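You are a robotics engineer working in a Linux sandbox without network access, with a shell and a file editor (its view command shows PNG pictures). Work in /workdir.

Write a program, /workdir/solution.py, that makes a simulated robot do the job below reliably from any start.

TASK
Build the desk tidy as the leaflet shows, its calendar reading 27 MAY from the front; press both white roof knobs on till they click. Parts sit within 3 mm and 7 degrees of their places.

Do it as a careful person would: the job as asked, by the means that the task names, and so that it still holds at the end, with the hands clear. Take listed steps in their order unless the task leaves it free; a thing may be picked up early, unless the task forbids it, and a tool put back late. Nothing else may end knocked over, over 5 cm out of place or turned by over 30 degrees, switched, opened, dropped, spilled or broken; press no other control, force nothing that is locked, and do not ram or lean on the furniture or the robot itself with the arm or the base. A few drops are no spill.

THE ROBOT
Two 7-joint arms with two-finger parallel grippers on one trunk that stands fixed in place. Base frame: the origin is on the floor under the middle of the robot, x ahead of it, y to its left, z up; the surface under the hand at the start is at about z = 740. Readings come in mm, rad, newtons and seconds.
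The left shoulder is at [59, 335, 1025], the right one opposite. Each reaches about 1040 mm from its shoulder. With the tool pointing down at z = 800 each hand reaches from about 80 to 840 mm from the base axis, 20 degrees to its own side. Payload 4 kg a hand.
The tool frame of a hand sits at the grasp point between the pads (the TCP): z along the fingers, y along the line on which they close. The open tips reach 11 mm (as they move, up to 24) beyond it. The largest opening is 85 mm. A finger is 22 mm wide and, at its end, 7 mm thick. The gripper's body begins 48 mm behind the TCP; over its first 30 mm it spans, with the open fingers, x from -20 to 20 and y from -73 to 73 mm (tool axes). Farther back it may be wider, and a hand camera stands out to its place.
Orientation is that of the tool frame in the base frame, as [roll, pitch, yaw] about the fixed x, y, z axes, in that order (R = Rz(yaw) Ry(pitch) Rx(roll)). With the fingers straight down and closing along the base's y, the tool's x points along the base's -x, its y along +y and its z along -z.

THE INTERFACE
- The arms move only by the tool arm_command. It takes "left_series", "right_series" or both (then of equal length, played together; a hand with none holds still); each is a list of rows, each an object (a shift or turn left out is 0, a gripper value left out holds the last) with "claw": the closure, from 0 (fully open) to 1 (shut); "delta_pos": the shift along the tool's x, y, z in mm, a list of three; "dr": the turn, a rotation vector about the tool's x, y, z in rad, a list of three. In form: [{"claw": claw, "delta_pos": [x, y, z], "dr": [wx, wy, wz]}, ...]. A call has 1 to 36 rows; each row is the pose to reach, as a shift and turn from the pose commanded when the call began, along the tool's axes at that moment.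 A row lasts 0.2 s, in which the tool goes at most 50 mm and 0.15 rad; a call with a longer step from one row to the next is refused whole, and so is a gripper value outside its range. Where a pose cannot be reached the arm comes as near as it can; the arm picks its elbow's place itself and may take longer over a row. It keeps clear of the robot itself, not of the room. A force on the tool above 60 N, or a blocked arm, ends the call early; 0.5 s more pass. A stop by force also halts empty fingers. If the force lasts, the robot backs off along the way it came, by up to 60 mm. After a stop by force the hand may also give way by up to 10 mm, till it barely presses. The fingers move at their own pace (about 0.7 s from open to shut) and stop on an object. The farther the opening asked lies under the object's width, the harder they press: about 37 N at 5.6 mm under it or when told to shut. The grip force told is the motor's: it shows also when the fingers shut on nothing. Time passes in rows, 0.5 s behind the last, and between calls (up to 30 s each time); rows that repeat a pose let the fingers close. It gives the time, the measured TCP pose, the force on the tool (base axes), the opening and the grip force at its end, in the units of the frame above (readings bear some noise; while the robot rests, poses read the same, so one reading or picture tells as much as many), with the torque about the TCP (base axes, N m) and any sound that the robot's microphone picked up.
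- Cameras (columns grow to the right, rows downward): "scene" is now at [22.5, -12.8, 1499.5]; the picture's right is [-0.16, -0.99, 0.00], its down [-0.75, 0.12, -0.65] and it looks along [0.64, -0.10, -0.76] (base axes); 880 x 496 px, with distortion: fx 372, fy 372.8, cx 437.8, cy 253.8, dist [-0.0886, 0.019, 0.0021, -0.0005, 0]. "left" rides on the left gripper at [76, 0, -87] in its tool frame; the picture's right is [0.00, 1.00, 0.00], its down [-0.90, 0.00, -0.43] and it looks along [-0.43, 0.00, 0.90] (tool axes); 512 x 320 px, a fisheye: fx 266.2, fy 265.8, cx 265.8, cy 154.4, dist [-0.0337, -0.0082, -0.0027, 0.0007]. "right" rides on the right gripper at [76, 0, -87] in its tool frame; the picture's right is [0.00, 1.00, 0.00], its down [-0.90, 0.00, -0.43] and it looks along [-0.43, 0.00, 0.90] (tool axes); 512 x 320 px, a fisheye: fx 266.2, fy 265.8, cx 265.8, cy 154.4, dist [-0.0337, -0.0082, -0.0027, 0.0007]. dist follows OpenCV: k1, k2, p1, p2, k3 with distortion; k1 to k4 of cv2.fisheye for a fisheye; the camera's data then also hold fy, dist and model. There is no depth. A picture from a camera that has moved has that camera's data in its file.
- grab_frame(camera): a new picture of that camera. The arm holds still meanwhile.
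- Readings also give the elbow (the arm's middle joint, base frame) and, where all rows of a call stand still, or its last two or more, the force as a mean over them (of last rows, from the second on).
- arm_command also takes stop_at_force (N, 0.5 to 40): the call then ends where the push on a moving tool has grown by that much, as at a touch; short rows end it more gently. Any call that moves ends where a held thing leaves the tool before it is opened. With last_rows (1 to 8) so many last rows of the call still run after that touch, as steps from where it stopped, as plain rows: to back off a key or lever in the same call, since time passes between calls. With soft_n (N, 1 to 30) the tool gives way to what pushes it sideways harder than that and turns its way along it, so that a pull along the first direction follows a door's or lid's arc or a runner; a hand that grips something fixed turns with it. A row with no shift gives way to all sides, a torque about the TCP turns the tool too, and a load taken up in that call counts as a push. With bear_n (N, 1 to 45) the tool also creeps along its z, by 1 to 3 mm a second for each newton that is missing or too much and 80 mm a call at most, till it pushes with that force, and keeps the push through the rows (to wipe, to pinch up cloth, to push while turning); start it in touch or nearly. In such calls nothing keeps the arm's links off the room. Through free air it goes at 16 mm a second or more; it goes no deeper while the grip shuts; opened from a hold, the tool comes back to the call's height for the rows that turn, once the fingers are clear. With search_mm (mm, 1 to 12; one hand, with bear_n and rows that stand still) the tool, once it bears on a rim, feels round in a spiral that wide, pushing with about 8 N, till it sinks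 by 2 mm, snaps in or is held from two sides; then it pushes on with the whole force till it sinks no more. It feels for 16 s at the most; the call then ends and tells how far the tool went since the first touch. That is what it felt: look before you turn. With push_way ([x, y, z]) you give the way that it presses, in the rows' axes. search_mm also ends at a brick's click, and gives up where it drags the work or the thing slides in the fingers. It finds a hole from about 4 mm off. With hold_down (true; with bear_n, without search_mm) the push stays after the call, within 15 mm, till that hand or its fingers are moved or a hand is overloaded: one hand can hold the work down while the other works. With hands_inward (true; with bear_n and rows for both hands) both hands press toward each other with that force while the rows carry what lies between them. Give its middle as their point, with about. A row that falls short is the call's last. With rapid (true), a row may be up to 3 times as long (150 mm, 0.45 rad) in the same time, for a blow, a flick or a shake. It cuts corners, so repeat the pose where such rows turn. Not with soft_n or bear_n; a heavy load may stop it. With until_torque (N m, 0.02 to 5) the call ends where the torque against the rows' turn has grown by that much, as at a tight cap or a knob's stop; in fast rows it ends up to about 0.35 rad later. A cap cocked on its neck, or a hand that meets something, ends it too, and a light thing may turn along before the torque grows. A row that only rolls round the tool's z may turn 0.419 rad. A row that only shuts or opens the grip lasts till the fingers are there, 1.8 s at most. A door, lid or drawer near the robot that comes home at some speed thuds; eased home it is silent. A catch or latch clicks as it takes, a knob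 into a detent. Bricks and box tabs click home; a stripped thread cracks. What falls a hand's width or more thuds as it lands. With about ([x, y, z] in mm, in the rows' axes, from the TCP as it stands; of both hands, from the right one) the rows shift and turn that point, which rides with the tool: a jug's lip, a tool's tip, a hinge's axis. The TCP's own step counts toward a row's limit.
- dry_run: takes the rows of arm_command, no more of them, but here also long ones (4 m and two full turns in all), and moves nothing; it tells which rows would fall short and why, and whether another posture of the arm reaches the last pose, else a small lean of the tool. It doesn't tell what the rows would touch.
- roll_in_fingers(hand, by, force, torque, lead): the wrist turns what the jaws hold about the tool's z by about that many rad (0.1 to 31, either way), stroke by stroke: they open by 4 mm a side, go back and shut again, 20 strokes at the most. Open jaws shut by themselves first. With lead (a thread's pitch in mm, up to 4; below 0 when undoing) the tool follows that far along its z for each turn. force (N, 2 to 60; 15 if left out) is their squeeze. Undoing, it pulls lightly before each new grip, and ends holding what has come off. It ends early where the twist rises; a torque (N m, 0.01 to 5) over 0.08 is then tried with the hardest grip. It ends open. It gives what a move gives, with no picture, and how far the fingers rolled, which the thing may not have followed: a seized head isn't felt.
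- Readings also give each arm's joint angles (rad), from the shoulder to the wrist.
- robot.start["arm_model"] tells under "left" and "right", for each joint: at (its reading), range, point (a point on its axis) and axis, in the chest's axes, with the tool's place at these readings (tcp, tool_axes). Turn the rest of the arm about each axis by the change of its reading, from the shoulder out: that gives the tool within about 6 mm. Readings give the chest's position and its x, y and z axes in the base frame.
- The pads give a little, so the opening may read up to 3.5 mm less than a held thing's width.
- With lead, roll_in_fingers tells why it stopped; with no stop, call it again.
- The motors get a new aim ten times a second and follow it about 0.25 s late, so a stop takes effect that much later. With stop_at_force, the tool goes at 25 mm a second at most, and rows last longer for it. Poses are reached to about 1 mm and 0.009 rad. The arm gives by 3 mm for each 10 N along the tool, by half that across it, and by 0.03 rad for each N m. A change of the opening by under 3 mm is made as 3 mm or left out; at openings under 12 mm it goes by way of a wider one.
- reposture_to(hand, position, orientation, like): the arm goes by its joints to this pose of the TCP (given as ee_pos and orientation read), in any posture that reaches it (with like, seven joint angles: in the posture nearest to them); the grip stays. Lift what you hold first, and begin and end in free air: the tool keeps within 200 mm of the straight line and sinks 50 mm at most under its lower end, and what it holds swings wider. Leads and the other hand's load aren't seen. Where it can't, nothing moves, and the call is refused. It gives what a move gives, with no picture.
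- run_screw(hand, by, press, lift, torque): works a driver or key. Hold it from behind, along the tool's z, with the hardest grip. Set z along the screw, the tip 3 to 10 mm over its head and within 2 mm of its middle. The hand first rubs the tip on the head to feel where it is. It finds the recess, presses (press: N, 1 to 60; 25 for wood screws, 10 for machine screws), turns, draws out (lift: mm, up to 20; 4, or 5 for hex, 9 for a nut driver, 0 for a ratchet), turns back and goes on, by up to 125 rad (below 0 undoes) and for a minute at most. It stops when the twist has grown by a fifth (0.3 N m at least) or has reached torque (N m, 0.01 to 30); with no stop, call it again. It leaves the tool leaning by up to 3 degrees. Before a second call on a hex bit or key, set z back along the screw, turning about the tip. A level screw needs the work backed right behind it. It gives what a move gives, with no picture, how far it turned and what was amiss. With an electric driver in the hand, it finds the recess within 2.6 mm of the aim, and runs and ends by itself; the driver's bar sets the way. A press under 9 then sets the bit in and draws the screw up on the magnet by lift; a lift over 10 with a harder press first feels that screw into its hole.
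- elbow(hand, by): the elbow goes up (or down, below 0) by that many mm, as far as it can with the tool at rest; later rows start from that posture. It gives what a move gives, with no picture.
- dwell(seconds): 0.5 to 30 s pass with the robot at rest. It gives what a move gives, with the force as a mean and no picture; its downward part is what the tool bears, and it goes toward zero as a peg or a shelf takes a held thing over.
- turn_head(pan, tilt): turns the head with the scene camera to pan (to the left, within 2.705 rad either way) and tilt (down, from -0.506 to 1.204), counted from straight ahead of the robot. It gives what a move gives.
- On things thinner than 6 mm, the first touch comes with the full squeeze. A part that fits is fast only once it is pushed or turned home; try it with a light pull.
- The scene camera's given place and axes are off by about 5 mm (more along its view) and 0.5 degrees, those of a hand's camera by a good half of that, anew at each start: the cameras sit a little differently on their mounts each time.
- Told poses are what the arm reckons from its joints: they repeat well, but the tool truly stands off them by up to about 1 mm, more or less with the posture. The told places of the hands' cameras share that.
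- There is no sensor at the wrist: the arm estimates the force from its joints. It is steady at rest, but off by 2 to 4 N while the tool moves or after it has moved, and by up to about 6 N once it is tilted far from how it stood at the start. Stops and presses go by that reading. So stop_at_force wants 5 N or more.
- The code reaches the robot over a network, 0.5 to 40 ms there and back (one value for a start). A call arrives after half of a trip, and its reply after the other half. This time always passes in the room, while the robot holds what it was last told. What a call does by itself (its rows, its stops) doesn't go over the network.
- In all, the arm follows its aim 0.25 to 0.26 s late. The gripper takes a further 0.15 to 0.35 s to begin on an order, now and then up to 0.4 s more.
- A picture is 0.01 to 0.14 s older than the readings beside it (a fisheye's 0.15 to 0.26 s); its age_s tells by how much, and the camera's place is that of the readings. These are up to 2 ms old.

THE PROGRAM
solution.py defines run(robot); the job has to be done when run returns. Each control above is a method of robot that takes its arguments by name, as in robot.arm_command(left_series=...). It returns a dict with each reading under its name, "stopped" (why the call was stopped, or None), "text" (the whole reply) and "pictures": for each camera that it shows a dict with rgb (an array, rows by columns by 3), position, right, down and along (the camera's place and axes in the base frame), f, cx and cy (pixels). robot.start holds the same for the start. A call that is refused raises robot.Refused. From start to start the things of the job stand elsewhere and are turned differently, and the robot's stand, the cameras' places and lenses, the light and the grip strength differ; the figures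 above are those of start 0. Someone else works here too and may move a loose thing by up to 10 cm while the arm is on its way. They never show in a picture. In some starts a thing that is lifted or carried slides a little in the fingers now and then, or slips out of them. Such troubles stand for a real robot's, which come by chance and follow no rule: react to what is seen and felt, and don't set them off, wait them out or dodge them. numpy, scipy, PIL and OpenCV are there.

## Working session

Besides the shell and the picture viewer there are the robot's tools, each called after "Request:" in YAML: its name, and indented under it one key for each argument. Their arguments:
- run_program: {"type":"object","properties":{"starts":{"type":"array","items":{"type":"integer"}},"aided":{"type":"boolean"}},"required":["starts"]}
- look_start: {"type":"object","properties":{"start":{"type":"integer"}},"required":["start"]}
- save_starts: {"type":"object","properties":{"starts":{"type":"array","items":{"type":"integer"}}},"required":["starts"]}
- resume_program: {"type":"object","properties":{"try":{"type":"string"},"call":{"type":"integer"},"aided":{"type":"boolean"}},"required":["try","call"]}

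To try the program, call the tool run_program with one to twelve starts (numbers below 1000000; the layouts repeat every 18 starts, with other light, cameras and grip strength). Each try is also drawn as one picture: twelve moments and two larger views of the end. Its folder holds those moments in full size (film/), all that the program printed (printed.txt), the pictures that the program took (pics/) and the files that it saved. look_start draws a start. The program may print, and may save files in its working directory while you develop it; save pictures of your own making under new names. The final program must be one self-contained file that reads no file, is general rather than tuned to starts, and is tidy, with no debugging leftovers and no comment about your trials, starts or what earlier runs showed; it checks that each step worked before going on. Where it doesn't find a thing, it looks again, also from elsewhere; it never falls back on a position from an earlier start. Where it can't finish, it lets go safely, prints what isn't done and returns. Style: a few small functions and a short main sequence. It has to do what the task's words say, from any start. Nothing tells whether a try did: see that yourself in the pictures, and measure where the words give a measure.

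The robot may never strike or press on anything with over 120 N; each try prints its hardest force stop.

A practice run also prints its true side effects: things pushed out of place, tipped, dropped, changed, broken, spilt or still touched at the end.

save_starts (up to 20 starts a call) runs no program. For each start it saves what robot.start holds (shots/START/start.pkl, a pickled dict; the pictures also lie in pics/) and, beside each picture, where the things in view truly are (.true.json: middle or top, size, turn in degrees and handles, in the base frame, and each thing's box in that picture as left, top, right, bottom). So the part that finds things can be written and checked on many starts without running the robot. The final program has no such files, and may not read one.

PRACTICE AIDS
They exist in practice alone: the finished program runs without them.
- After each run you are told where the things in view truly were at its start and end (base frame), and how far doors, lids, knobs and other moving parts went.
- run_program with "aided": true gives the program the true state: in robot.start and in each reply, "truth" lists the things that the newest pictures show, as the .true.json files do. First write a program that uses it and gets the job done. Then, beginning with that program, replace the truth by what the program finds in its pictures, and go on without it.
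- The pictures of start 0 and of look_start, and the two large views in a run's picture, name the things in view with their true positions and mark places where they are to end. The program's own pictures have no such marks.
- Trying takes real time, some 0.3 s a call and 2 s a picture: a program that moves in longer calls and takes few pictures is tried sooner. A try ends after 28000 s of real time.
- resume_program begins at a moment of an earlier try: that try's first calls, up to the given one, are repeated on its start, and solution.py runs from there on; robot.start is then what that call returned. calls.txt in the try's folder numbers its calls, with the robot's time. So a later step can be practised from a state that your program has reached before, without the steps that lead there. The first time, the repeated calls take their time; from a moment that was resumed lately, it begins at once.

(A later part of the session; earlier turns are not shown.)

```bash
cd /workdir/dev; ls; wc -l src/*.py; cat x3.py; cat tail.py
```

```text
a1.py
build.sh
collect.py
ds.py
ed.py
faces.pkl
hole.py
hues.py
hv.py
kb.py
kv.py
lg.sh
lib0.py
log.txt
mock.py
resume.py
rp.py
slides.py
sol.py
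src
src_014
stats.py
sv.py
t1.py
t10.py
t11.py
t12.py
t13.py
t14.py
t15.py
t2.py
t20.py
t3.py
t4.py
t5.py
t6.py
t7.py
t8.py
t9.py
tail.py
tv.py
util.py
x1.py
x2.py
x3.py
   104 src/00_head.py
   223 src/10_shape.py
    59 src/15_kit.py
   146 src/17_parts.py
   377 src/20_vision.py
   148 src/30_arm.py
   165 src/40_desk.py
   313 src/50_find.py
   198 src/60_plan.py
   436 src/70_job.py
  2169 total


CAP = 520


def build(desk):
    global RAILS, hole_in
    part, real = desk.parts["left knob"], hole_in
    pick_up(desk, part, find(desk, part))
    put_away(desk, part.parent)
    order = [13, 9, 0, 6]
    k = int(desk.robot.start["left_ee_pos"][0] * 10) % 4
    for RAILS in order[k:] + order[:k]:
        NOTE("===== rails", RAILS)
        for i in range(3):
            views = find(desk, part)
            NOTE("found at", part.middle)
            hole = real([*views, *views_of(desk, part.middle, 150, 2)], part.middle)
            if i and hole[2] < -0.8:
                break
            hole_in = lambda *a: Z if hole[2] < -0.8 else hole
            part.tried.clear()
            on_its_foot(desk, part, views)
            if part.parent:
                put_away(desk, part.parent)


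import pickle, time, traceback
np.set_printoptions(precision=2, suppress=True, linewidth=220)
_L = {}


def _fmt(w):
    return "%.2f" % w if isinstance(w, (float, np.floating)) else "(%s)" % ",".join(map(_fmt, w)) if isinstance(w, tuple) else str(w)


def NOTE(*words):
    print("%d@%.0f" % (len(_L["rec"]), _L.get("t", 0)), *map(_fmt, words), file=_L["f"], flush=True)


class _Rec:
    def __init__(self, robot):
        self.r, self.start, self.Refused = robot, robot.start, robot.Refused

    def __getattr__(self, name):
        def call(**kw):
            try:
                out = getattr(self.r, name)(**kw)
            except self.Refused as e:
                _L["rec"].append((name, kw, str(e)))
                NOTE("REFUSED", name, e)
                raise
            _L["t"] = out.get("time_s", _L.get("t", 0))
            if _L["t"] > CAP:
                raise TimeoutError("dev cap")
            keep = dict(out)
            keep["pictures"] = {k: dict(p, rgb=cv2.imencode(".png", p["rgb"])[1].tobytes()) for k, p in out.get("pictures", {}).items()}
            _L["rec"].append((name, kw, keep))
            extra = [k for k in out if "sound" in k or "heard" in k]
            if extra:
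                NOTE("SOUND", [out[k] for k in extra])
            if out.get("stopped") and "stop_at_force" not in kw:
                NOTE("STOPPED", name, out["stopped"])
            return out
        return call


_run, _install = run, install


def install(desk, part):
    NOTE("=====", part.name)
    _L["states"][part.name] = len(_L["rec"]), _state(desk)
    _install(desk, part)
    if part.name == STOP_AFTER:
        raise Trouble("dev stop")


CAP = 2400
STOP_AFTER = None
RESUME = None
_NAMES = "table leaflet mat rack stand base".split()


def _state(desk):
    return copy.deepcopy(dict(
        bodies={n: getattr(desk, n).local for n in _NAMES},
        parts={n: (None if p.local is None else p.T, p.seat, p.home, None) for n, p in desk.parts.items()},
        cams=[(c.local, c.grey, c.bright) for c in [desk.head, *(a.camera for a in desk.arms)]],
        arms=[(None if a.aim is a.rest else a.aim, a.mount) for a in desk.arms]))


def _restore(robot, state, start):
    now, robot.start = robot.dwell(seconds=0.5), start
    desk = Desk(robot)
    for n, T in state["bodies"].items():
        getattr(desk, n).local = T
    for n, (T, placed, home, origin) in state["parts"].items():
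        p = desk.parts[n]
        placed = p.place if placed is True else None if placed is False else placed
        p.seat, p.home, p.parent = placed, home, None if placed is None else desk.base
        if T is not None:
            p.T = T
    for c, s in zip([desk.head, *(a.camera for a in desk.arms)], state["cams"]):
        c.local, c.grey, c.bright = s
    for a, (aim, mount) in zip(desk.arms, state["arms"]):
        a.read(now)
        a.aim, a.mount = a.rest if aim is None else aim, mount
    return desk


def experiment(desk):
    build(desk)


def run(robot):
    _L.update(f=open("log.txt", "w"), rec=[], states={})
    t0 = time.time()
    try:
        if RESUME:
            try:
                experiment(_restore(_Rec(robot), *RESUME))
            except Trouble as why:
                NOTE("TROUBLE", why)
        else:
            _run(_Rec(robot))
    except Exception:
        NOTE("CRASH", traceback.format_exc())
        print(traceback.format_exc()[-300:])
    finally:
        NOTE("END real", time.time() - t0)
        pickle.dump((robot.start, _L["rec"]), open("rec.pkl", "wb"))
        pickle.dump((_L["states"], RESUME), open("states.pkl", "wb"))
```

Request:
run_program:
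  starts: [28,29,30,31]
  aided: true

```text
start 28: the program ran to its end; ended at 372 s after 214 calls; force stops 0; side effects: none; picture: runs/018_start28/film.png
truly, at the start (base frame, mm): desk tidy base middle [360.0, 64.0, 746.0], turned 12.0 degrees; tidy back wall middle [666.0, -59.0, 783.0], turned -67.0 degrees; tall inner wall middle [516.0, 313.0, 798.0], turned -105.0 degrees; tall inner wall middle [484.0, 191.0, 798.0], turned -105.0 degrees; end wall middle [539.0, 401.0, 783.0], turned -105.0 degrees; end wall middle [505.0, 274.0, 783.0], turned -105.0 degrees; front panel middle [442.0, 395.0, 779.0], turned 75.0 degrees; front panel middle [417.0, 298.0, 779.0], turned -105.0 degrees; pen divider middle [494.0, 231.0, 779.0], turned -105.0 degrees; pen divider middle [528.0, 359.0, 779.0], turned -105.0 degrees; little drawer middle [683.0, -483.0, 758.0], turned -25.0 degrees; calendar shelf middle [491.0, -82.0, 757.0], turned -6.0 degrees; green month bar middle [368.0, -192.0, 746.0], turned -117.0 degrees; blue month bar middle [554.0, -36.0, 746.0], turned -91.0 degrees; white month bar middle [587.0, -408.0, 752.0], turned 17.0 degrees; pink date cube middle [482.0, -271.0, 763.0], turned 35.0 degrees
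truly, at the end (base frame, mm): desk tidy base middle [360.0, 64.0, 746.0], turned 12.0 degrees; tidy back wall middle [666.0, -59.0, 783.0], turned -67.0 degrees; tall inner wall middle [516.0, 313.0, 798.0], turned -105.0 degrees; tall inner wall middle [484.0, 191.0, 798.0], turned -105.0 degrees; end wall middle [539.0, 401.0, 783.0], turned -105.0 degrees; end wall middle [505.0, 274.0, 783.0], turned -105.0 degrees; front panel middle [442.0, 395.0, 779.0], turned 75.0 degrees; front panel middle [417.0, 298.0, 779.0], turned -105.0 degrees; pen divider middle [494.0, 231.0, 779.0], turned -105.0 degrees; pen divider middle [528.0, 359.0, 779.0], turned -105.0 degrees; little drawer middle [683.0, -483.0, 758.0], turned -25.0 degrees; calendar shelf middle [491.0, -82.0, 757.0], turned -6.0 degrees; green month bar middle [368.0, -192.0, 746.0], turned -117.0 degrees; blue month bar middle [554.0, -36.0, 746.0], turned -91.0 degrees; white month bar middle [587.0, -408.0, 752.0], turned 17.0 degrees; pink date cube middle [482.0, -271.0, 763.0], turned 35.0 degrees

start 29: the program ran to its end; ended at 504 s after 258 calls; force stops 0; side effects: none; picture: runs/018_start29/film.png
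truly, at the start (base frame, mm): desk tidy base middle [449.0, 40.0, 746.0], turned 11.0 degrees; tidy back wall middle [725.0, -14.0, 783.0], turned -91.0 degrees; tall inner wall middle [601.0, 304.0, 798.0], turned -110.0 degrees; tall inner wall middle [558.0, 185.0, 798.0], turned -110.0 degrees; end wall middle [631.0, 390.0, 783.0], turned -110.0 degrees; end wall middle [587.0, 266.0, 783.0], turned -110.0 degrees; front panel middle [534.0, 392.0, 779.0], turned 70.0 degrees; front panel middle [501.0, 298.0, 779.0], turned -110.0 degrees; pen divider middle [572.0, 224.0, 779.0], turned -110.0 degrees; pen divider middle [617.0, 348.0, 779.0], turned -110.0 degrees; little drawer middle [887.0, -512.0, 752.0], turned -25.0 degrees; calendar shelf middle [665.0, -469.0, 761.0], turned -8.0 degrees; green month bar middle [362.0, -221.0, 746.0], turned 81.0 degrees; blue month bar middle [576.0, -77.0, 746.0], turned 2.0 degrees; white month bar middle [639.0, -265.0, 752.0], turned -168.0 degrees; pink date cube middle [479.0, -431.0, 758.0], turned 133.0 degrees
truly, at the end (base frame, mm): desk tidy base middle [423.0, -4.0, 746.0], turned 11.0 degrees; tidy back wall middle [725.0, -14.0, 783.0], turned -91.0 degrees; tall inner wall middle [601.0, 304.0, 798.0], turned -110.0 degrees; tall inner wall middle [558.0, 185.0, 798.0], turned -110.0 degrees; end wall middle [631.0, 390.0, 783.0], turned -110.0 degrees; end wall middle [587.0, 266.0, 783.0], turned -110.0 degrees; front panel middle [534.0, 392.0, 779.0], turned 70.0 degrees; front panel middle [501.0, 298.0, 779.0], turned -110.0 degrees; pen divider middle [572.0, 224.0, 779.0], turned -110.0 degrees; pen divider middle [617.0, 348.0, 779.0], turned -110.0 degrees; little drawer middle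 [887.0, -512.0, 752.0], turned -25.0 degrees; calendar shelf middle [665.0, -469.0, 761.0], turned -8.0 degrees; green month bar middle [362.0, -221.0, 746.0], turned 81.0 degrees; blue month bar middle [576.0, -77.0, 746.0], turned 2.0 degrees; white month bar middle [639.0, -265.0, 752.0], turned -168.0 degrees; pink date cube middle [479.0, -431.0, 758.0], turned 133.0 degrees

start 30: the program ran to its end; ended at 521 s after 274 calls; force stops 0; side effects: none; picture: runs/018_start30/film.png
truly, at the start (base frame, mm): desk tidy base middle [572.0, -19.0, 746.0], turned -30.0 degrees; tidy back wall middle [809.0, 41.0, 783.0], turned -81.0 degrees; tall inner wall middle [684.0, 307.0, 798.0], turned -89.0 degrees; tall inner wall middle [686.0, 181.0, 798.0], turned -89.0 degrees; end wall middle [682.0, 398.0, 783.0], turned -89.0 degrees; end wall middle [685.0, 266.0, 783.0], turned -89.0 degrees; front panel middle [590.0, 365.0, 779.0], turned 91.0 degrees; front panel middle [593.0, 265.0, 779.0], turned -89.0 degrees; pen divider middle [686.0, 222.0, 779.0], turned -89.0 degrees; pen divider middle [683.0, 354.0, 779.0], turned -89.0 degrees; little drawer middle [751.0, -388.0, 758.0], turned -20.0 degrees; calendar shelf middle [560.0, -210.0, 757.0], turned -133.0 degrees; green month bar middle [668.0, -377.0, 752.0], turned -52.0 degrees; blue month bar middle [445.0, -353.0, 746.0], turned -146.0 degrees; white month bar middle [541.0, -392.0, 746.0], turned -121.0 degrees; pink date cube middle [754.0, -573.0, 758.0], turned 32.0 degrees
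truly, at the end (base frame, mm): desk tidy base middle [572.0, -19.0, 746.0], turned -30.0 degrees; tidy back wall middle [809.0, 41.0, 783.0], turned -81.0 degrees; tall inner wall middle [684.0, 307.0, 798.0], turned -89.0 degrees; tall inner wall middle [686.0, 181.0, 798.0], turned -89.0 degrees; end wall middle [682.0, 398.0, 783.0], turned -89.0 degrees; end wall middle [685.0, 266.0, 783.0], turned -89.0 degrees; front panel middle [590.0, 365.0, 779.0], turned 91.0 degrees; front panel middle [593.0, 265.0, 779.0], turned -89.0 degrees; pen divider middle [686.0, 222.0, 779.0], turned -89.0 degrees; pen divider middle [683.0, 354.0, 779.0], turned -89.0 degrees; little drawer middle [751.0, -388.0, 758.0], turned -20.0 degrees; calendar shelf middle [560.0, -210.0, 757.0], turned -133.0 degrees; green month bar middle [668.0, -377.0, 752.0], turned -52.0 degrees; blue month bar middle [445.0, -353.0, 746.0], turned -146.0 degrees; white month bar middle [541.0, -392.0, 746.0], turned -121.0 degrees; pink date cube middle [754.0, -573.0, 758.0], turned 32.0 degrees
^^^^^^^^^^^^^^^^^^^^^^^^^^^^^^^^^^^^^^^^^^^^^^^^^^^^^^^^^^^^^
                                      like=(q * self.signs).tolist()))
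                                      ^^^^^^^^^^^^^^^^^^^^^^^^^^^^^^^
  File "solution.py", line 2199, in call
    raise TimeoutError("dev cap")
TimeoutError: dev cap

start 31: the program ran to its end; ended at 525 s after 257 calls; force stops 0; side effects: none; picture: runs/018_start31/film.png
truly, at the start (base frame, mm): desk tidy base middle [629.0, 85.0, 746.0], turned 93.0 degrees; tidy back wall middle [763.0, 77.0, 783.0], turned -89.0 degrees; tall inner wall middle [698.0, 402.0, 798.0], turned -104.0 degrees; tall inner wall middle [668.0, 279.0, 798.0], turned -104.0 degrees; end wall middle [720.0, 490.0, 783.0], turned -104.0 degrees; end wall middle [688.0, 362.0, 783.0], turned -104.0 degrees; front panel middle [623.0, 482.0, 779.0], turned 76.0 degrees; front panel middle [599.0, 385.0, 779.0], turned -104.0 degrees; pen divider middle [678.0, 319.0, 779.0], turned -104.0 degrees; pen divider middle [709.0, 447.0, 779.0], turned -104.0 degrees; little drawer middle [717.0, -461.0, 752.0], turned 2.0 degrees; calendar shelf middle [490.0, -256.0, 757.0], turned -7.0 degrees; green month bar middle [461.0, 53.0, 746.0], turned -68.0 degrees; blue month bar middle [395.0, -107.0, 746.0], turned -179.0 degrees; white month bar middle [822.0, -270.0, 752.0], turned -124.0 degrees; pink date cube middle [511.0, -463.0, 758.0], turned -171.0 degrees
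truly, at the end (base frame, mm): desk tidy base middle [629.0, 85.0, 746.0], turned 93.0 degrees; tidy back wall middle [763.0, 77.0, 783.0], turned -89.0 degrees; tall inner wall middle [698.0, 402.0, 798.0], turned -104.0 degrees; tall inner wall middle [668.0, 279.0, 798.0], turned -104.0 degrees; end wall middle [720.0, 490.0, 783.0], turned -104.0 degrees; end wall middle [688.0, 362.0, 783.0], turned -104.0 degrees; front panel middle [623.0, 482.0, 779.0], turned 76.0 degrees; front panel middle [599.0, 385.0, 779.0], turned -104.0 degrees; pen divider middle [678.0, 319.0, 779.0], turned -104.0 degrees; pen divider middle [709.0, 447.0, 779.0], turned -104.0 degrees; little drawer middle [717.0, -461.0, 752.0], turned 2.0 degrees; calendar shelf middle [490.0, -256.0, 757.0], turned -7.0 degrees; green month bar middle [461.0, 53.0, 746.0], turned -68.0 degrees; blue month bar middle [395.0, -107.0, 746.0], turned -179.0 degrees; white month bar middle [822.0, -270.0, 752.0], turned -124.0 degrees; pink date cube middle [511.0, -463.0, 758.0], turned -171.0 degrees
^^^^^^^^^^^^^^^^^^^^^^^^^^^^^^^^^^^^^^^^^^^^^^^^^^^^^^^^^^^^^
                                      like=(q * self.signs).tolist()))
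                                      ^^^^^^^^^^^^^^^^^^^^^^^^^^^^^^^
  File "solution.py", line 2199, in call
    raise TimeoutError("dev cap")
TimeoutError: dev cap
```

```bash
cd /workdir/dev; cat src/00_head.py src/10_shape.py src/15_kit.py
```

```text
"""Builds the slot-together desk tidy and sets its calendar to 27 MAY.

Every part has a model made of boxes. The head camera finds the parts roughly, the hand
cameras fit the models' edges to a fraction of a millimetre, and each part is then picked,
measured in the fingers, lowered into its place and checked there.
Lengths are in mm, angles in rad, and poses are 4 x 4 matrices in the robot's base frame.
"""
import copy
import itertools
from collections import Counter, namedtuple
from functools import cached_property, lru_cache

import cv2
import numpy as np
from scipy import ndimage
from scipy.spatial import ConvexHull, KDTree
from scipy.spatial.transform import Rotation

X, Y, Z = AXES = np.eye(3)
DEG = np.pi / 180
HANDS = ("left", "right")


def NOTE(*words):
    pass


class Trouble(Exception):
    """The job cannot go on."""


class Mishap(Trouble):
    """A step went wrong in a way that another go may mend."""


# ---------------------------------------------------------------- poses

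def unit(v):
    return np.asarray(v, float) / np.linalg.norm(v)


def pose(at=(0, 0, 0), turn=(0, 0, 0)):
    """Pose from a place and a rotation vector or matrix."""
    T = np.eye(4)
    T[:3, :3] = turn if np.ndim(turn) == 2 else Rotation.from_rotvec(turn).as_matrix()
    T[:3, 3] = at
    return T


def spin(axis, angle):
    return pose(turn=np.asarray(axis, float) * angle)


def aimed(at, z, y):
    """Pose with the given z axis and its y axis as near to y as can be."""
    z = unit(z)
    y = unit(y - z * np.dot(y, z))
    return pose(at, np.c_[np.cross(y, z), y, z])


def inv(T):
    return pose(-T[:3, :3].T @ T[:3, 3], T[:3, :3].T)


def put(T, points):
    return np.asarray(points, float) @ T[:3, :3].T + T[:3, 3]


def twist(T):
    """Shift and rotation vector of a pose."""
    return np.r_[T[:3, 3], Rotation.from_matrix(T[:3, :3]).as_rotvec()]


def apart(A, B):
    """Distance and angle between two poses."""
    d = twist(inv(A) @ B)
    return np.linalg.norm(d[:3]), np.linalg.norm(d[3:])


def misfit(A, B):
    """About how far the ends of a part move from one pose to another."""
    return np.dot(apart(A, B), [1, 70])


def between(A, B, count):
    """So many even steps from pose A, the last one being B."""
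    d = twist(inv(A) @ B)
    return [A @ pose(d[:3] * k / count, d[3:] * k / count) for k in range(1, count + 1)]


def raised(T, by):
    return pose(Z * by) @ T


def turned(T, angle, about=(0, 0, 0)):
    """The pose turned about the upright through one of its own points."""
    at = put(T, about)
    return pose(at, Z * angle) @ pose(-at) @ T


def heading(T):
    return np.arctan2(T[1, 0], T[0, 0])


# ---------------------------------------------------------------- shapes

CUBE_WAYS = sorted((pose(turn=R.round()) for R in Rotation.create_group("O").as_matrix()), key=lambda S: -np.trace(S))
SIGHTS = Rotation.from_euler("ZY", np.c_[np.arange(160) * 2.4, np.arccos(np.linspace(-1, 1, 160))]).apply(Z)


def depth_in(boxes, points):
    """How deep each point lies in the deepest of the boxes (below 0: how far outside)."""
    p = points[..., None, :]
    return np.minimum(p - boxes[:, 0::2], boxes[:, 1::2] - p).min(-1).max(-1)


def ticks(lo, hi, step, rim=0.0):
    rim = min(rim, (hi - lo) / 4)
    n = max(2, round((hi - lo - 2 * rim) / step))
    return lo + rim + (np.arange(n) + 0.5) * (hi - lo - 2 * rim) / n


def box_lines(box, step, rim=None):
    """The twelve edges of a box, each as (points, axis); without a rim the points reach the corners."""
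    span = np.reshape(box, (3, 2))
    for k in range(3):
        i, j, (lo, hi) = (k + 1) % 3, (k + 2) % 3, span[k]
        t = np.linspace(lo, hi, int((hi - lo) / step) + 2) if rim is None else ticks(lo, hi, step, rim)
        for u, v in itertools.product(span[i], span[j]):
            yield u * AXES[i] + v * AXES[j] + t[:, None] * AXES[k], k


def ring(centre, axis, radius, count=12):
    """Points on a circle with the directions there, as (n, 6)."""
    a = np.linspace(0, 2 * np.pi, count, endpoint=False)[:, None]
    u, v, _ = aimed(centre, axis, [0.3, 0.5, 0.1])[:3, :3].T
    return np.c_[centre + radius * (u * np.cos(a) + v * np.sin(a)), v * np.cos(a) - u * np.sin(a)]


class Shape:
    """Boxes (x0, x1, y0, y1, z0, z1, colour) less cuts, with points on their edges and faces.

    Blunt boxes stand for round things: they hide and block, and their edges are given as curves.
    Faces narrower than rim show the plywood and not the box's colour.
    """

    def __init__(self, boxes, cuts=(), blunt=(), curves=(), step=3.0, rim=7.0):
        self.colours = [b[6] for b in [*boxes, *blunt]]
        self.boxes = np.array([b[:6] for b in [*boxes, *blunt]], float)
        self.sharp, self.cuts = self.boxes[:len(boxes)], np.array(cuts, float).reshape(-1, 6)
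        self.curves, self.step, self.rim = curves, step, rim
        self.lo, self.hi = self.boxes[:, 0::2].min(0), self.boxes[:, 1::2].max(0)
        self.middle, self.size = (self.lo + self.hi) / 2, self.hi - self.lo
        self.corners = np.array(list(itertools.product(*zip(self.lo, self.hi))))
        self.box_corners = np.array([c for box in self.boxes for c in itertools.product(*box.reshape(3, 2))])

    def holds(self, points):
        inside = depth_in(self.boxes, points) > 0
        return inside & (depth_in(self.cuts, points) < 0) if len(self.cuts) else inside

    @cached_property
    def frame(self):
        """Points all along the boxes' edges, for clearances."""
        steps = np.clip((self.boxes[:, 1::2] - self.boxes[:, 0::2]).min(1) / 3, 4, 40)
        return np.vstack([p for box, step in zip(self.boxes, steps) for p, _ in box_lines(box, step)])

    @cached_property
    def edges(self):
        """Points on the sharp edges with the directions there, as (n, 6)."""
        rims = [np.clip(cut.reshape(3, 2), box[0::2, None], box[1::2, None]) for cut in self.cuts for box in self.sharp]
        found = [np.zeros((0, 6)), *self.curves]
        for box in [*self.sharp, *(r for r in rims if np.ptp(r, axis=1).all())]:
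            for p, k in box_lines(box, self.step, 1.5):
                a, b = 0.1 * AXES[k - 1], 0.1 * AXES[k - 2]
                p = p[self.holds(p[:, None] + [a + b, a - b, b - a, -a - b]).sum(1) % 2 == 1]
                found.append(np.c_[p, np.tile(AXES[k], (len(p), 1))])
        return np.unique(np.vstack(found).round(3), axis=0)

    def outline(self, eye):
        return self.edges

    @cached_property
    def faces(self):
        """Points on the broad faces with their normals, as (n, 6), and their colours."""
        found, colours = [], []
        for (box, colour), k, side in itertools.product(zip(self.boxes, self.colours), range(3), (0, 1)):
            span, normal = box.reshape(3, 2), AXES[k] * (2 * side - 1)
            p = np.array(list(itertools.product(*([span[k, side]] if i == k else ticks(*span[i], 2 * self.step, 1)
                                                  for i in range(3)))))
            broad = colour is not None and np.delete(np.ptp(span, axis=1), k).min() > self.rim
            p = p[self.holds(p - 0.1 * normal) & ~self.holds(p + 0.1 * normal) & broad]
            found.append(np.c_[p, np.tile(normal, (len(p), 1))])
            colours += [colour] * len(p)
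        return np.vstack(found), np.array(colours)

    @cached_property
    def aspects(self):
        """For each of the SIGHTS: points over the faces that show, their colours, their area, and points on edges."""
        def spread(weights):
            return np.searchsorted(np.cumsum(weights), np.arange(1, 65) * 0.618034 % 1 * np.sum(weights))

        (faces, colours), body, found = self.faces, Body(self, np.eye(4)), []
        for eye in 1000 * SIGHTS:
            areas, edges = np.maximum(faces[:, 3:] @ eye, 0) * ~body.hides(faces[:, :3], eye), self.outline(eye)
            found.append((faces[spread(areas), :3], np.searchsorted(np.unique(colours), colours[spread(areas)]),
                          areas.sum(), edges[spread(~body.hides(edges[:, :3], eye))]))
        points, colours, areas, edges = map(np.array, zip(*found))
        return points, colours, areas / areas.mean(), edges

    @cached_property
    def flips(self):
        """The turns that lay the shape's bulk nearly on itself: those that its details tell apart, and the rest."""
        spans, found = self.boxes.reshape(-1, 3, 2), ([], [])
        volumes = np.ptp(spans, axis=2).prod(1)
        bulk = spans[volumes > 0.35 * volumes.max()]
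        size, centre = np.ptp(bulk, axis=(0, 2)), (bulk.min((0, 2)) + bulk.max((0, 2))) / 2
        for S in CUBE_WAYS[1:] if len(self.sharp) else ():
            if np.abs(np.abs(S[:3, :3]) @ size - size).max() < 10:
                S = pose(centre) @ S @ pose(-centre)
                gaps = KDTree(self.edges[:, :3]).query(put(S, self.edges[:, :3]))[0]
                found[int(gaps.max() < 1.5 and len(set(self.colours)) == 1)].append(S)
        return found

    @cached_property
    def rests(self):
        """The poses in which the shape lies firmly on the plane z = 0 with its middle over the origin."""
        hull, found = ConvexHull(self.frame), []
        mass = np.average(self.boxes.reshape(-1, 3, 2).mean(2), 0, np.ptp(self.boxes.reshape(-1, 3, 2), axis=2).prod(1))
        for plane in np.unique(hull.equations.round(6), axis=0):
            T = pose(-Z * plane[3]) @ inv(aimed([0, 0, 0], -plane[:3], Y if abs(plane[1]) < 0.9 else Z))
            T = raised(T, -put(T, self.frame)[:, 2].min())
            points, centre = put(T, self.frame), put(T, mass)
            foot = ConvexHull(points[points[:, 2] < 0.05, :2], qhull_options="QJ").equations
            if (foot @ [*centre[:2], 1]).max() < -0.2 * centre[2]:
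                found.append(pose(-put(T, self.middle) * [1, 1, 0]) @ T)
        return sorted(found, key=lambda T: -T[2, 2])


class Ball(Shape):
    """A ball round the origin, whose outline depends on where it is seen from."""

    def __init__(self, radius, foot, colour):
        r = radius * 0.55
        super().__init__([], blunt=[(-r, r, -r, r, -r, r, colour)], step=1.5)
        self.radius, self.lo[2] = radius, -foot
        self.corners = np.array(list(itertools.product((-radius, radius), (-radius, radius), (-foot, radius))))
        self.size, self.rests = np.ptp(self.corners, axis=0), [pose(Z * foot)]

    def outline(self, eye):
        k = (self.radius / np.linalg.norm(eye)) ** 2
        return ring(k * eye, eye, self.radius * np.sqrt(1 - k), 40)


class Body:
    """A shape at a pose. With a parent, it moves with that body."""

    def __init__(self, shape, local=None, parent=None):
        self.shape, self.local, self.parent = shape, local, parent

    @property
    def T(self):
        return self.parent.T @ self.local if self.parent else self.local

    @T.setter
    def T(self, T):
        self.local = inv(self.parent.T) @ T if self.parent else T

    @property
    def middle(self):
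        return put(self.T, self.shape.middle)

    def hides(self, points, eye):
        """Which points this body hides from the eye."""
        back = inv(self.T)
        p = put(back, points)
        d = put(back, eye) - p
        d[np.abs(d) < 1e-9] = 1e-9
        a = (self.shape.boxes[:, 0::2] + 0.05 - p[:, None]) / d[:, None]
        b = (self.shape.boxes[:, 1::2] - 0.05 - p[:, None]) / d[:, None]
        enter, leave = np.minimum(a, b).max(-1), np.maximum(a, b).min(-1)
        return ((enter < leave) & (leave > 0) & (enter < 1)).any(1)

    def exposure(self, eyes, others):
        """How much of this body's faces shows from each eye, as a share of the most that does."""
        faces = self.shape.faces[0][::1 + len(self.shape.faces[0]) // 200]
        points, normals = put(self.T, faces[:, :3]), faces[:, 3:] @ self.T[:3, :3].T
        near = [self, *(other for other in others if self.clearance([other], 150) < 150)]
        areas = np.array([np.maximum(normals @ unit(eye - self.middle), 0)
                          @ ~np.any([body.hides(points, eye) for body in near], axis=0) for eye in eyes])
        return areas / max(areas.max(), 1e-9)

    def clearance(self, others, enough=25.0):
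        """The least distance to the other bodies, up to enough; below 0 they overlap."""
        least, back = enough, inv(self.T)
        for other in others:
            T = back @ other.T
            corners = put(T, other.shape.corners)
            if np.maximum(corners.min(0) - self.shape.hi, self.shape.lo - corners.max(0)).max() < least:
                for shape, p in (self.shape, put(T, other.shape.frame)), (other.shape, put(inv(T), self.shape.frame)):
                    p = p[((p > shape.lo - least) & (p < shape.hi + least)).all(1)]
                    least = min(least, -depth_in(shape.boxes, p).max(initial=-least))
        return least


def both(box):
    """A box and its mirror image in x."""
    return [box, (-box[1], -box[0], *box[2:])]


def tip_reach(width):
    """How far the finger tips stand beyond the TCP at an opening."""
    return 24.3 - 57.15 * (1 - np.cos(np.arcsin((width / 2 - 5.5) / 57.15)))


@lru_cache
def gripper(width, grown=0):
    """The fingers with their links, the hand, the cameras and the wrist, in the tool frame."""
    w, tip = width / 2, tip_reach(width)
    finger = [(11, w, w + 7, tip - 37, tip), (11, w, w + 14.5, tip - 43, tip - 7),
              (15, w, w + 27, tip - 52, tip - 44), (20, min(w, 8), min(w + 45, 73), -80, tip - 52)]
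    boxes = [(-x - grown, x + grown, *sorted((s * y0, s * (y1 + grown))), z0, z1 + grown, None)
             for x, y0, y1, z0, z1 in finger for s in (-1, 1)]
    hand = [(-20, 20, -40, 40, -80, -48, None), (-46, 46, -50, 50, -355, -80, None),
            (50, 100, -22, 22, -115, -68, None), (0, 90, -50, 50, -205, -140, None)]
    return Shape([], blunt=boxes + hand[:2 if grown else 4])


# ---------------------------------------------------------------- the kit
# A part's frame lies as in the finished tidy: x to the right seen from the front, y to the back, z up.

def gap(u):
    return u - 3.25, u + 3.25


def tall_wall(side):
    """The ledge is on the face that looks to the middle of the tidy."""
    ledge = (*sorted((-3 * side, -8.5 * side)), -38, 21.5, 0, 26, "wood")
    return Shape([(-3, 3, -38, 38, 0, 84, "purple"), (-3, 3, -15, 9, -8, 0, "purple"), ledge],
                 [(-4, 4, *gap(-25), 45, 85), (-4, 4, *gap(25), -1, 35)], [(-2.3, 2.3, -11.3, -6.7, 84, 100, "wood")])


def flower():
    hearts = [put(spin(Y, k * np.pi / 3), 10 * Z) + 24 * Z for k in range(6)]
    petals = np.vstack([ring(heart, Y, 6.7, 18) for heart in hearts])
    outer = (np.linalg.norm(petals[:, None, :3] - hearts, axis=2).min(1) > 6.6) & (petals[:, 2] > 12.5)
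    face = np.vstack([petals[outer & (np.linalg.norm(petals[:, :3] - 24 * Z, axis=1) > 10)], ring(24 * Z, Y, 5.3)])
    return Shape([(-13, 13, -3, 3, 0, 7.5, "orange"), (-9, 9, -3, 3, -6, 0, "orange")], (),
                 [(-6, 6, -3, 3, 7.5, 37, "orange"), (-15.2, 15.2, -3, 3, 16, 32, "orange")],
                 [face + [0, y, 0, 0, 0, 0] for y in (-3, 3)])


def bar(colour):
    return Shape([(-36, 36, -6, 6, -6, 6, colour)])


def cube(colour):
    return Shape([(-18, 18, -18, 18, -18, 18, colour)])


BASE = Shape([(-130, 130, -46, 46, -13, 0, "wood")],
             [*both((*gap(40.5), -16.3, 8.2, -9, 1)), *both((*gap(108.5), -16.3, 8.2, -9, 1)),
              *both((42.3, 72.8, *gap(24), -9, 1))])
BACK_WALL = Shape([(-123.5, 123.5, -3, 3, 0, 70, "wood"), *both((42.5, 72.5, -3, 3, -8, 0, "wood"))],
                  [c for x, z in ((40.5, 35), (74.5, 52), (108.5, 35)) for c in both((*gap(x), -4, 4, z, 71))])
END_WALL = Shape([(-3, 3, -38, 38, 0, 70, "teal"), (-3, 3, -15, 9, -8, 0, "teal")],
                 [(-4, 4, *gap(-25), 45, 71), (-4, 4, *gap(25), -1, 35)])
DIVIDER = Shape([(-3, 3, -38, 38, 0, 70, "yellow")], [(-4, 4, *gap(y), -1, 52) for y in (-25, 25)])
FRONT_PANEL = Shape([(-43, 43, -3, 3, 45, 70, "pink"), (-36.7, 43, -3, 3, 0, 45, "pink")],
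                    [(*gap(28), -4, 4, -1, 45), (*gap(-6), -4, 4, 52, 71)])
DRAWER = Shape([(-31.5, 31.5, -28.5, -24.6, 0, 24, "pink"), (-31.5, 31.5, 25, 28.5, 0, 24, "wood"),
                *both((28, 31.5, -24.6, 25, 0, 24, "wood")), (-28, 28, -24.6, 25, 0, 3.8, "wood")],
               blunt=[(-6, 6, -39.5, -28.5, 6, 18, None)], rim=0)
SHELF = Shape([(-37, 37, -29.5, 29.5, 0, 6, "wood"), (-25, 25, 8.5, 14.4, 6, 34, "wood")])
ROOF = Shape([(-52, 52, -29, 29, 0, 6, "wood")], [(-9.2, 9.2, *gap(0), -1, 7)],
             curves=[ring([x, 0, z], Z, 2.7, 8) for x in (-40.5, 40.5) for z in (0, 6)])
KNOB = Ball(8.35, 7.3, "white")

TABLE_TOP = 740.0
TABLE = Shape([(-400, 400, -605, 605, -25, 0, "table")], step=25)
WALLS = Shape([(400, 900, -1100, 1100, -100, 1200, None), (-900, 900, -1100, -605, -100, 1200, None)])
LEAFLET = Shape([(0, 2, -215, 215, 0, 308, "paper")], step=12)
MAT = Shape([(-131, 131, -135, 135, 0, 6, "dark")], step=8)
STAND = Shape([(-126, 126, -28, 28, -12, 0, "dark")], step=8)
RACK = Shape([(-136, 136, -126, 48, -12, 0, "dark")], step=8)
```

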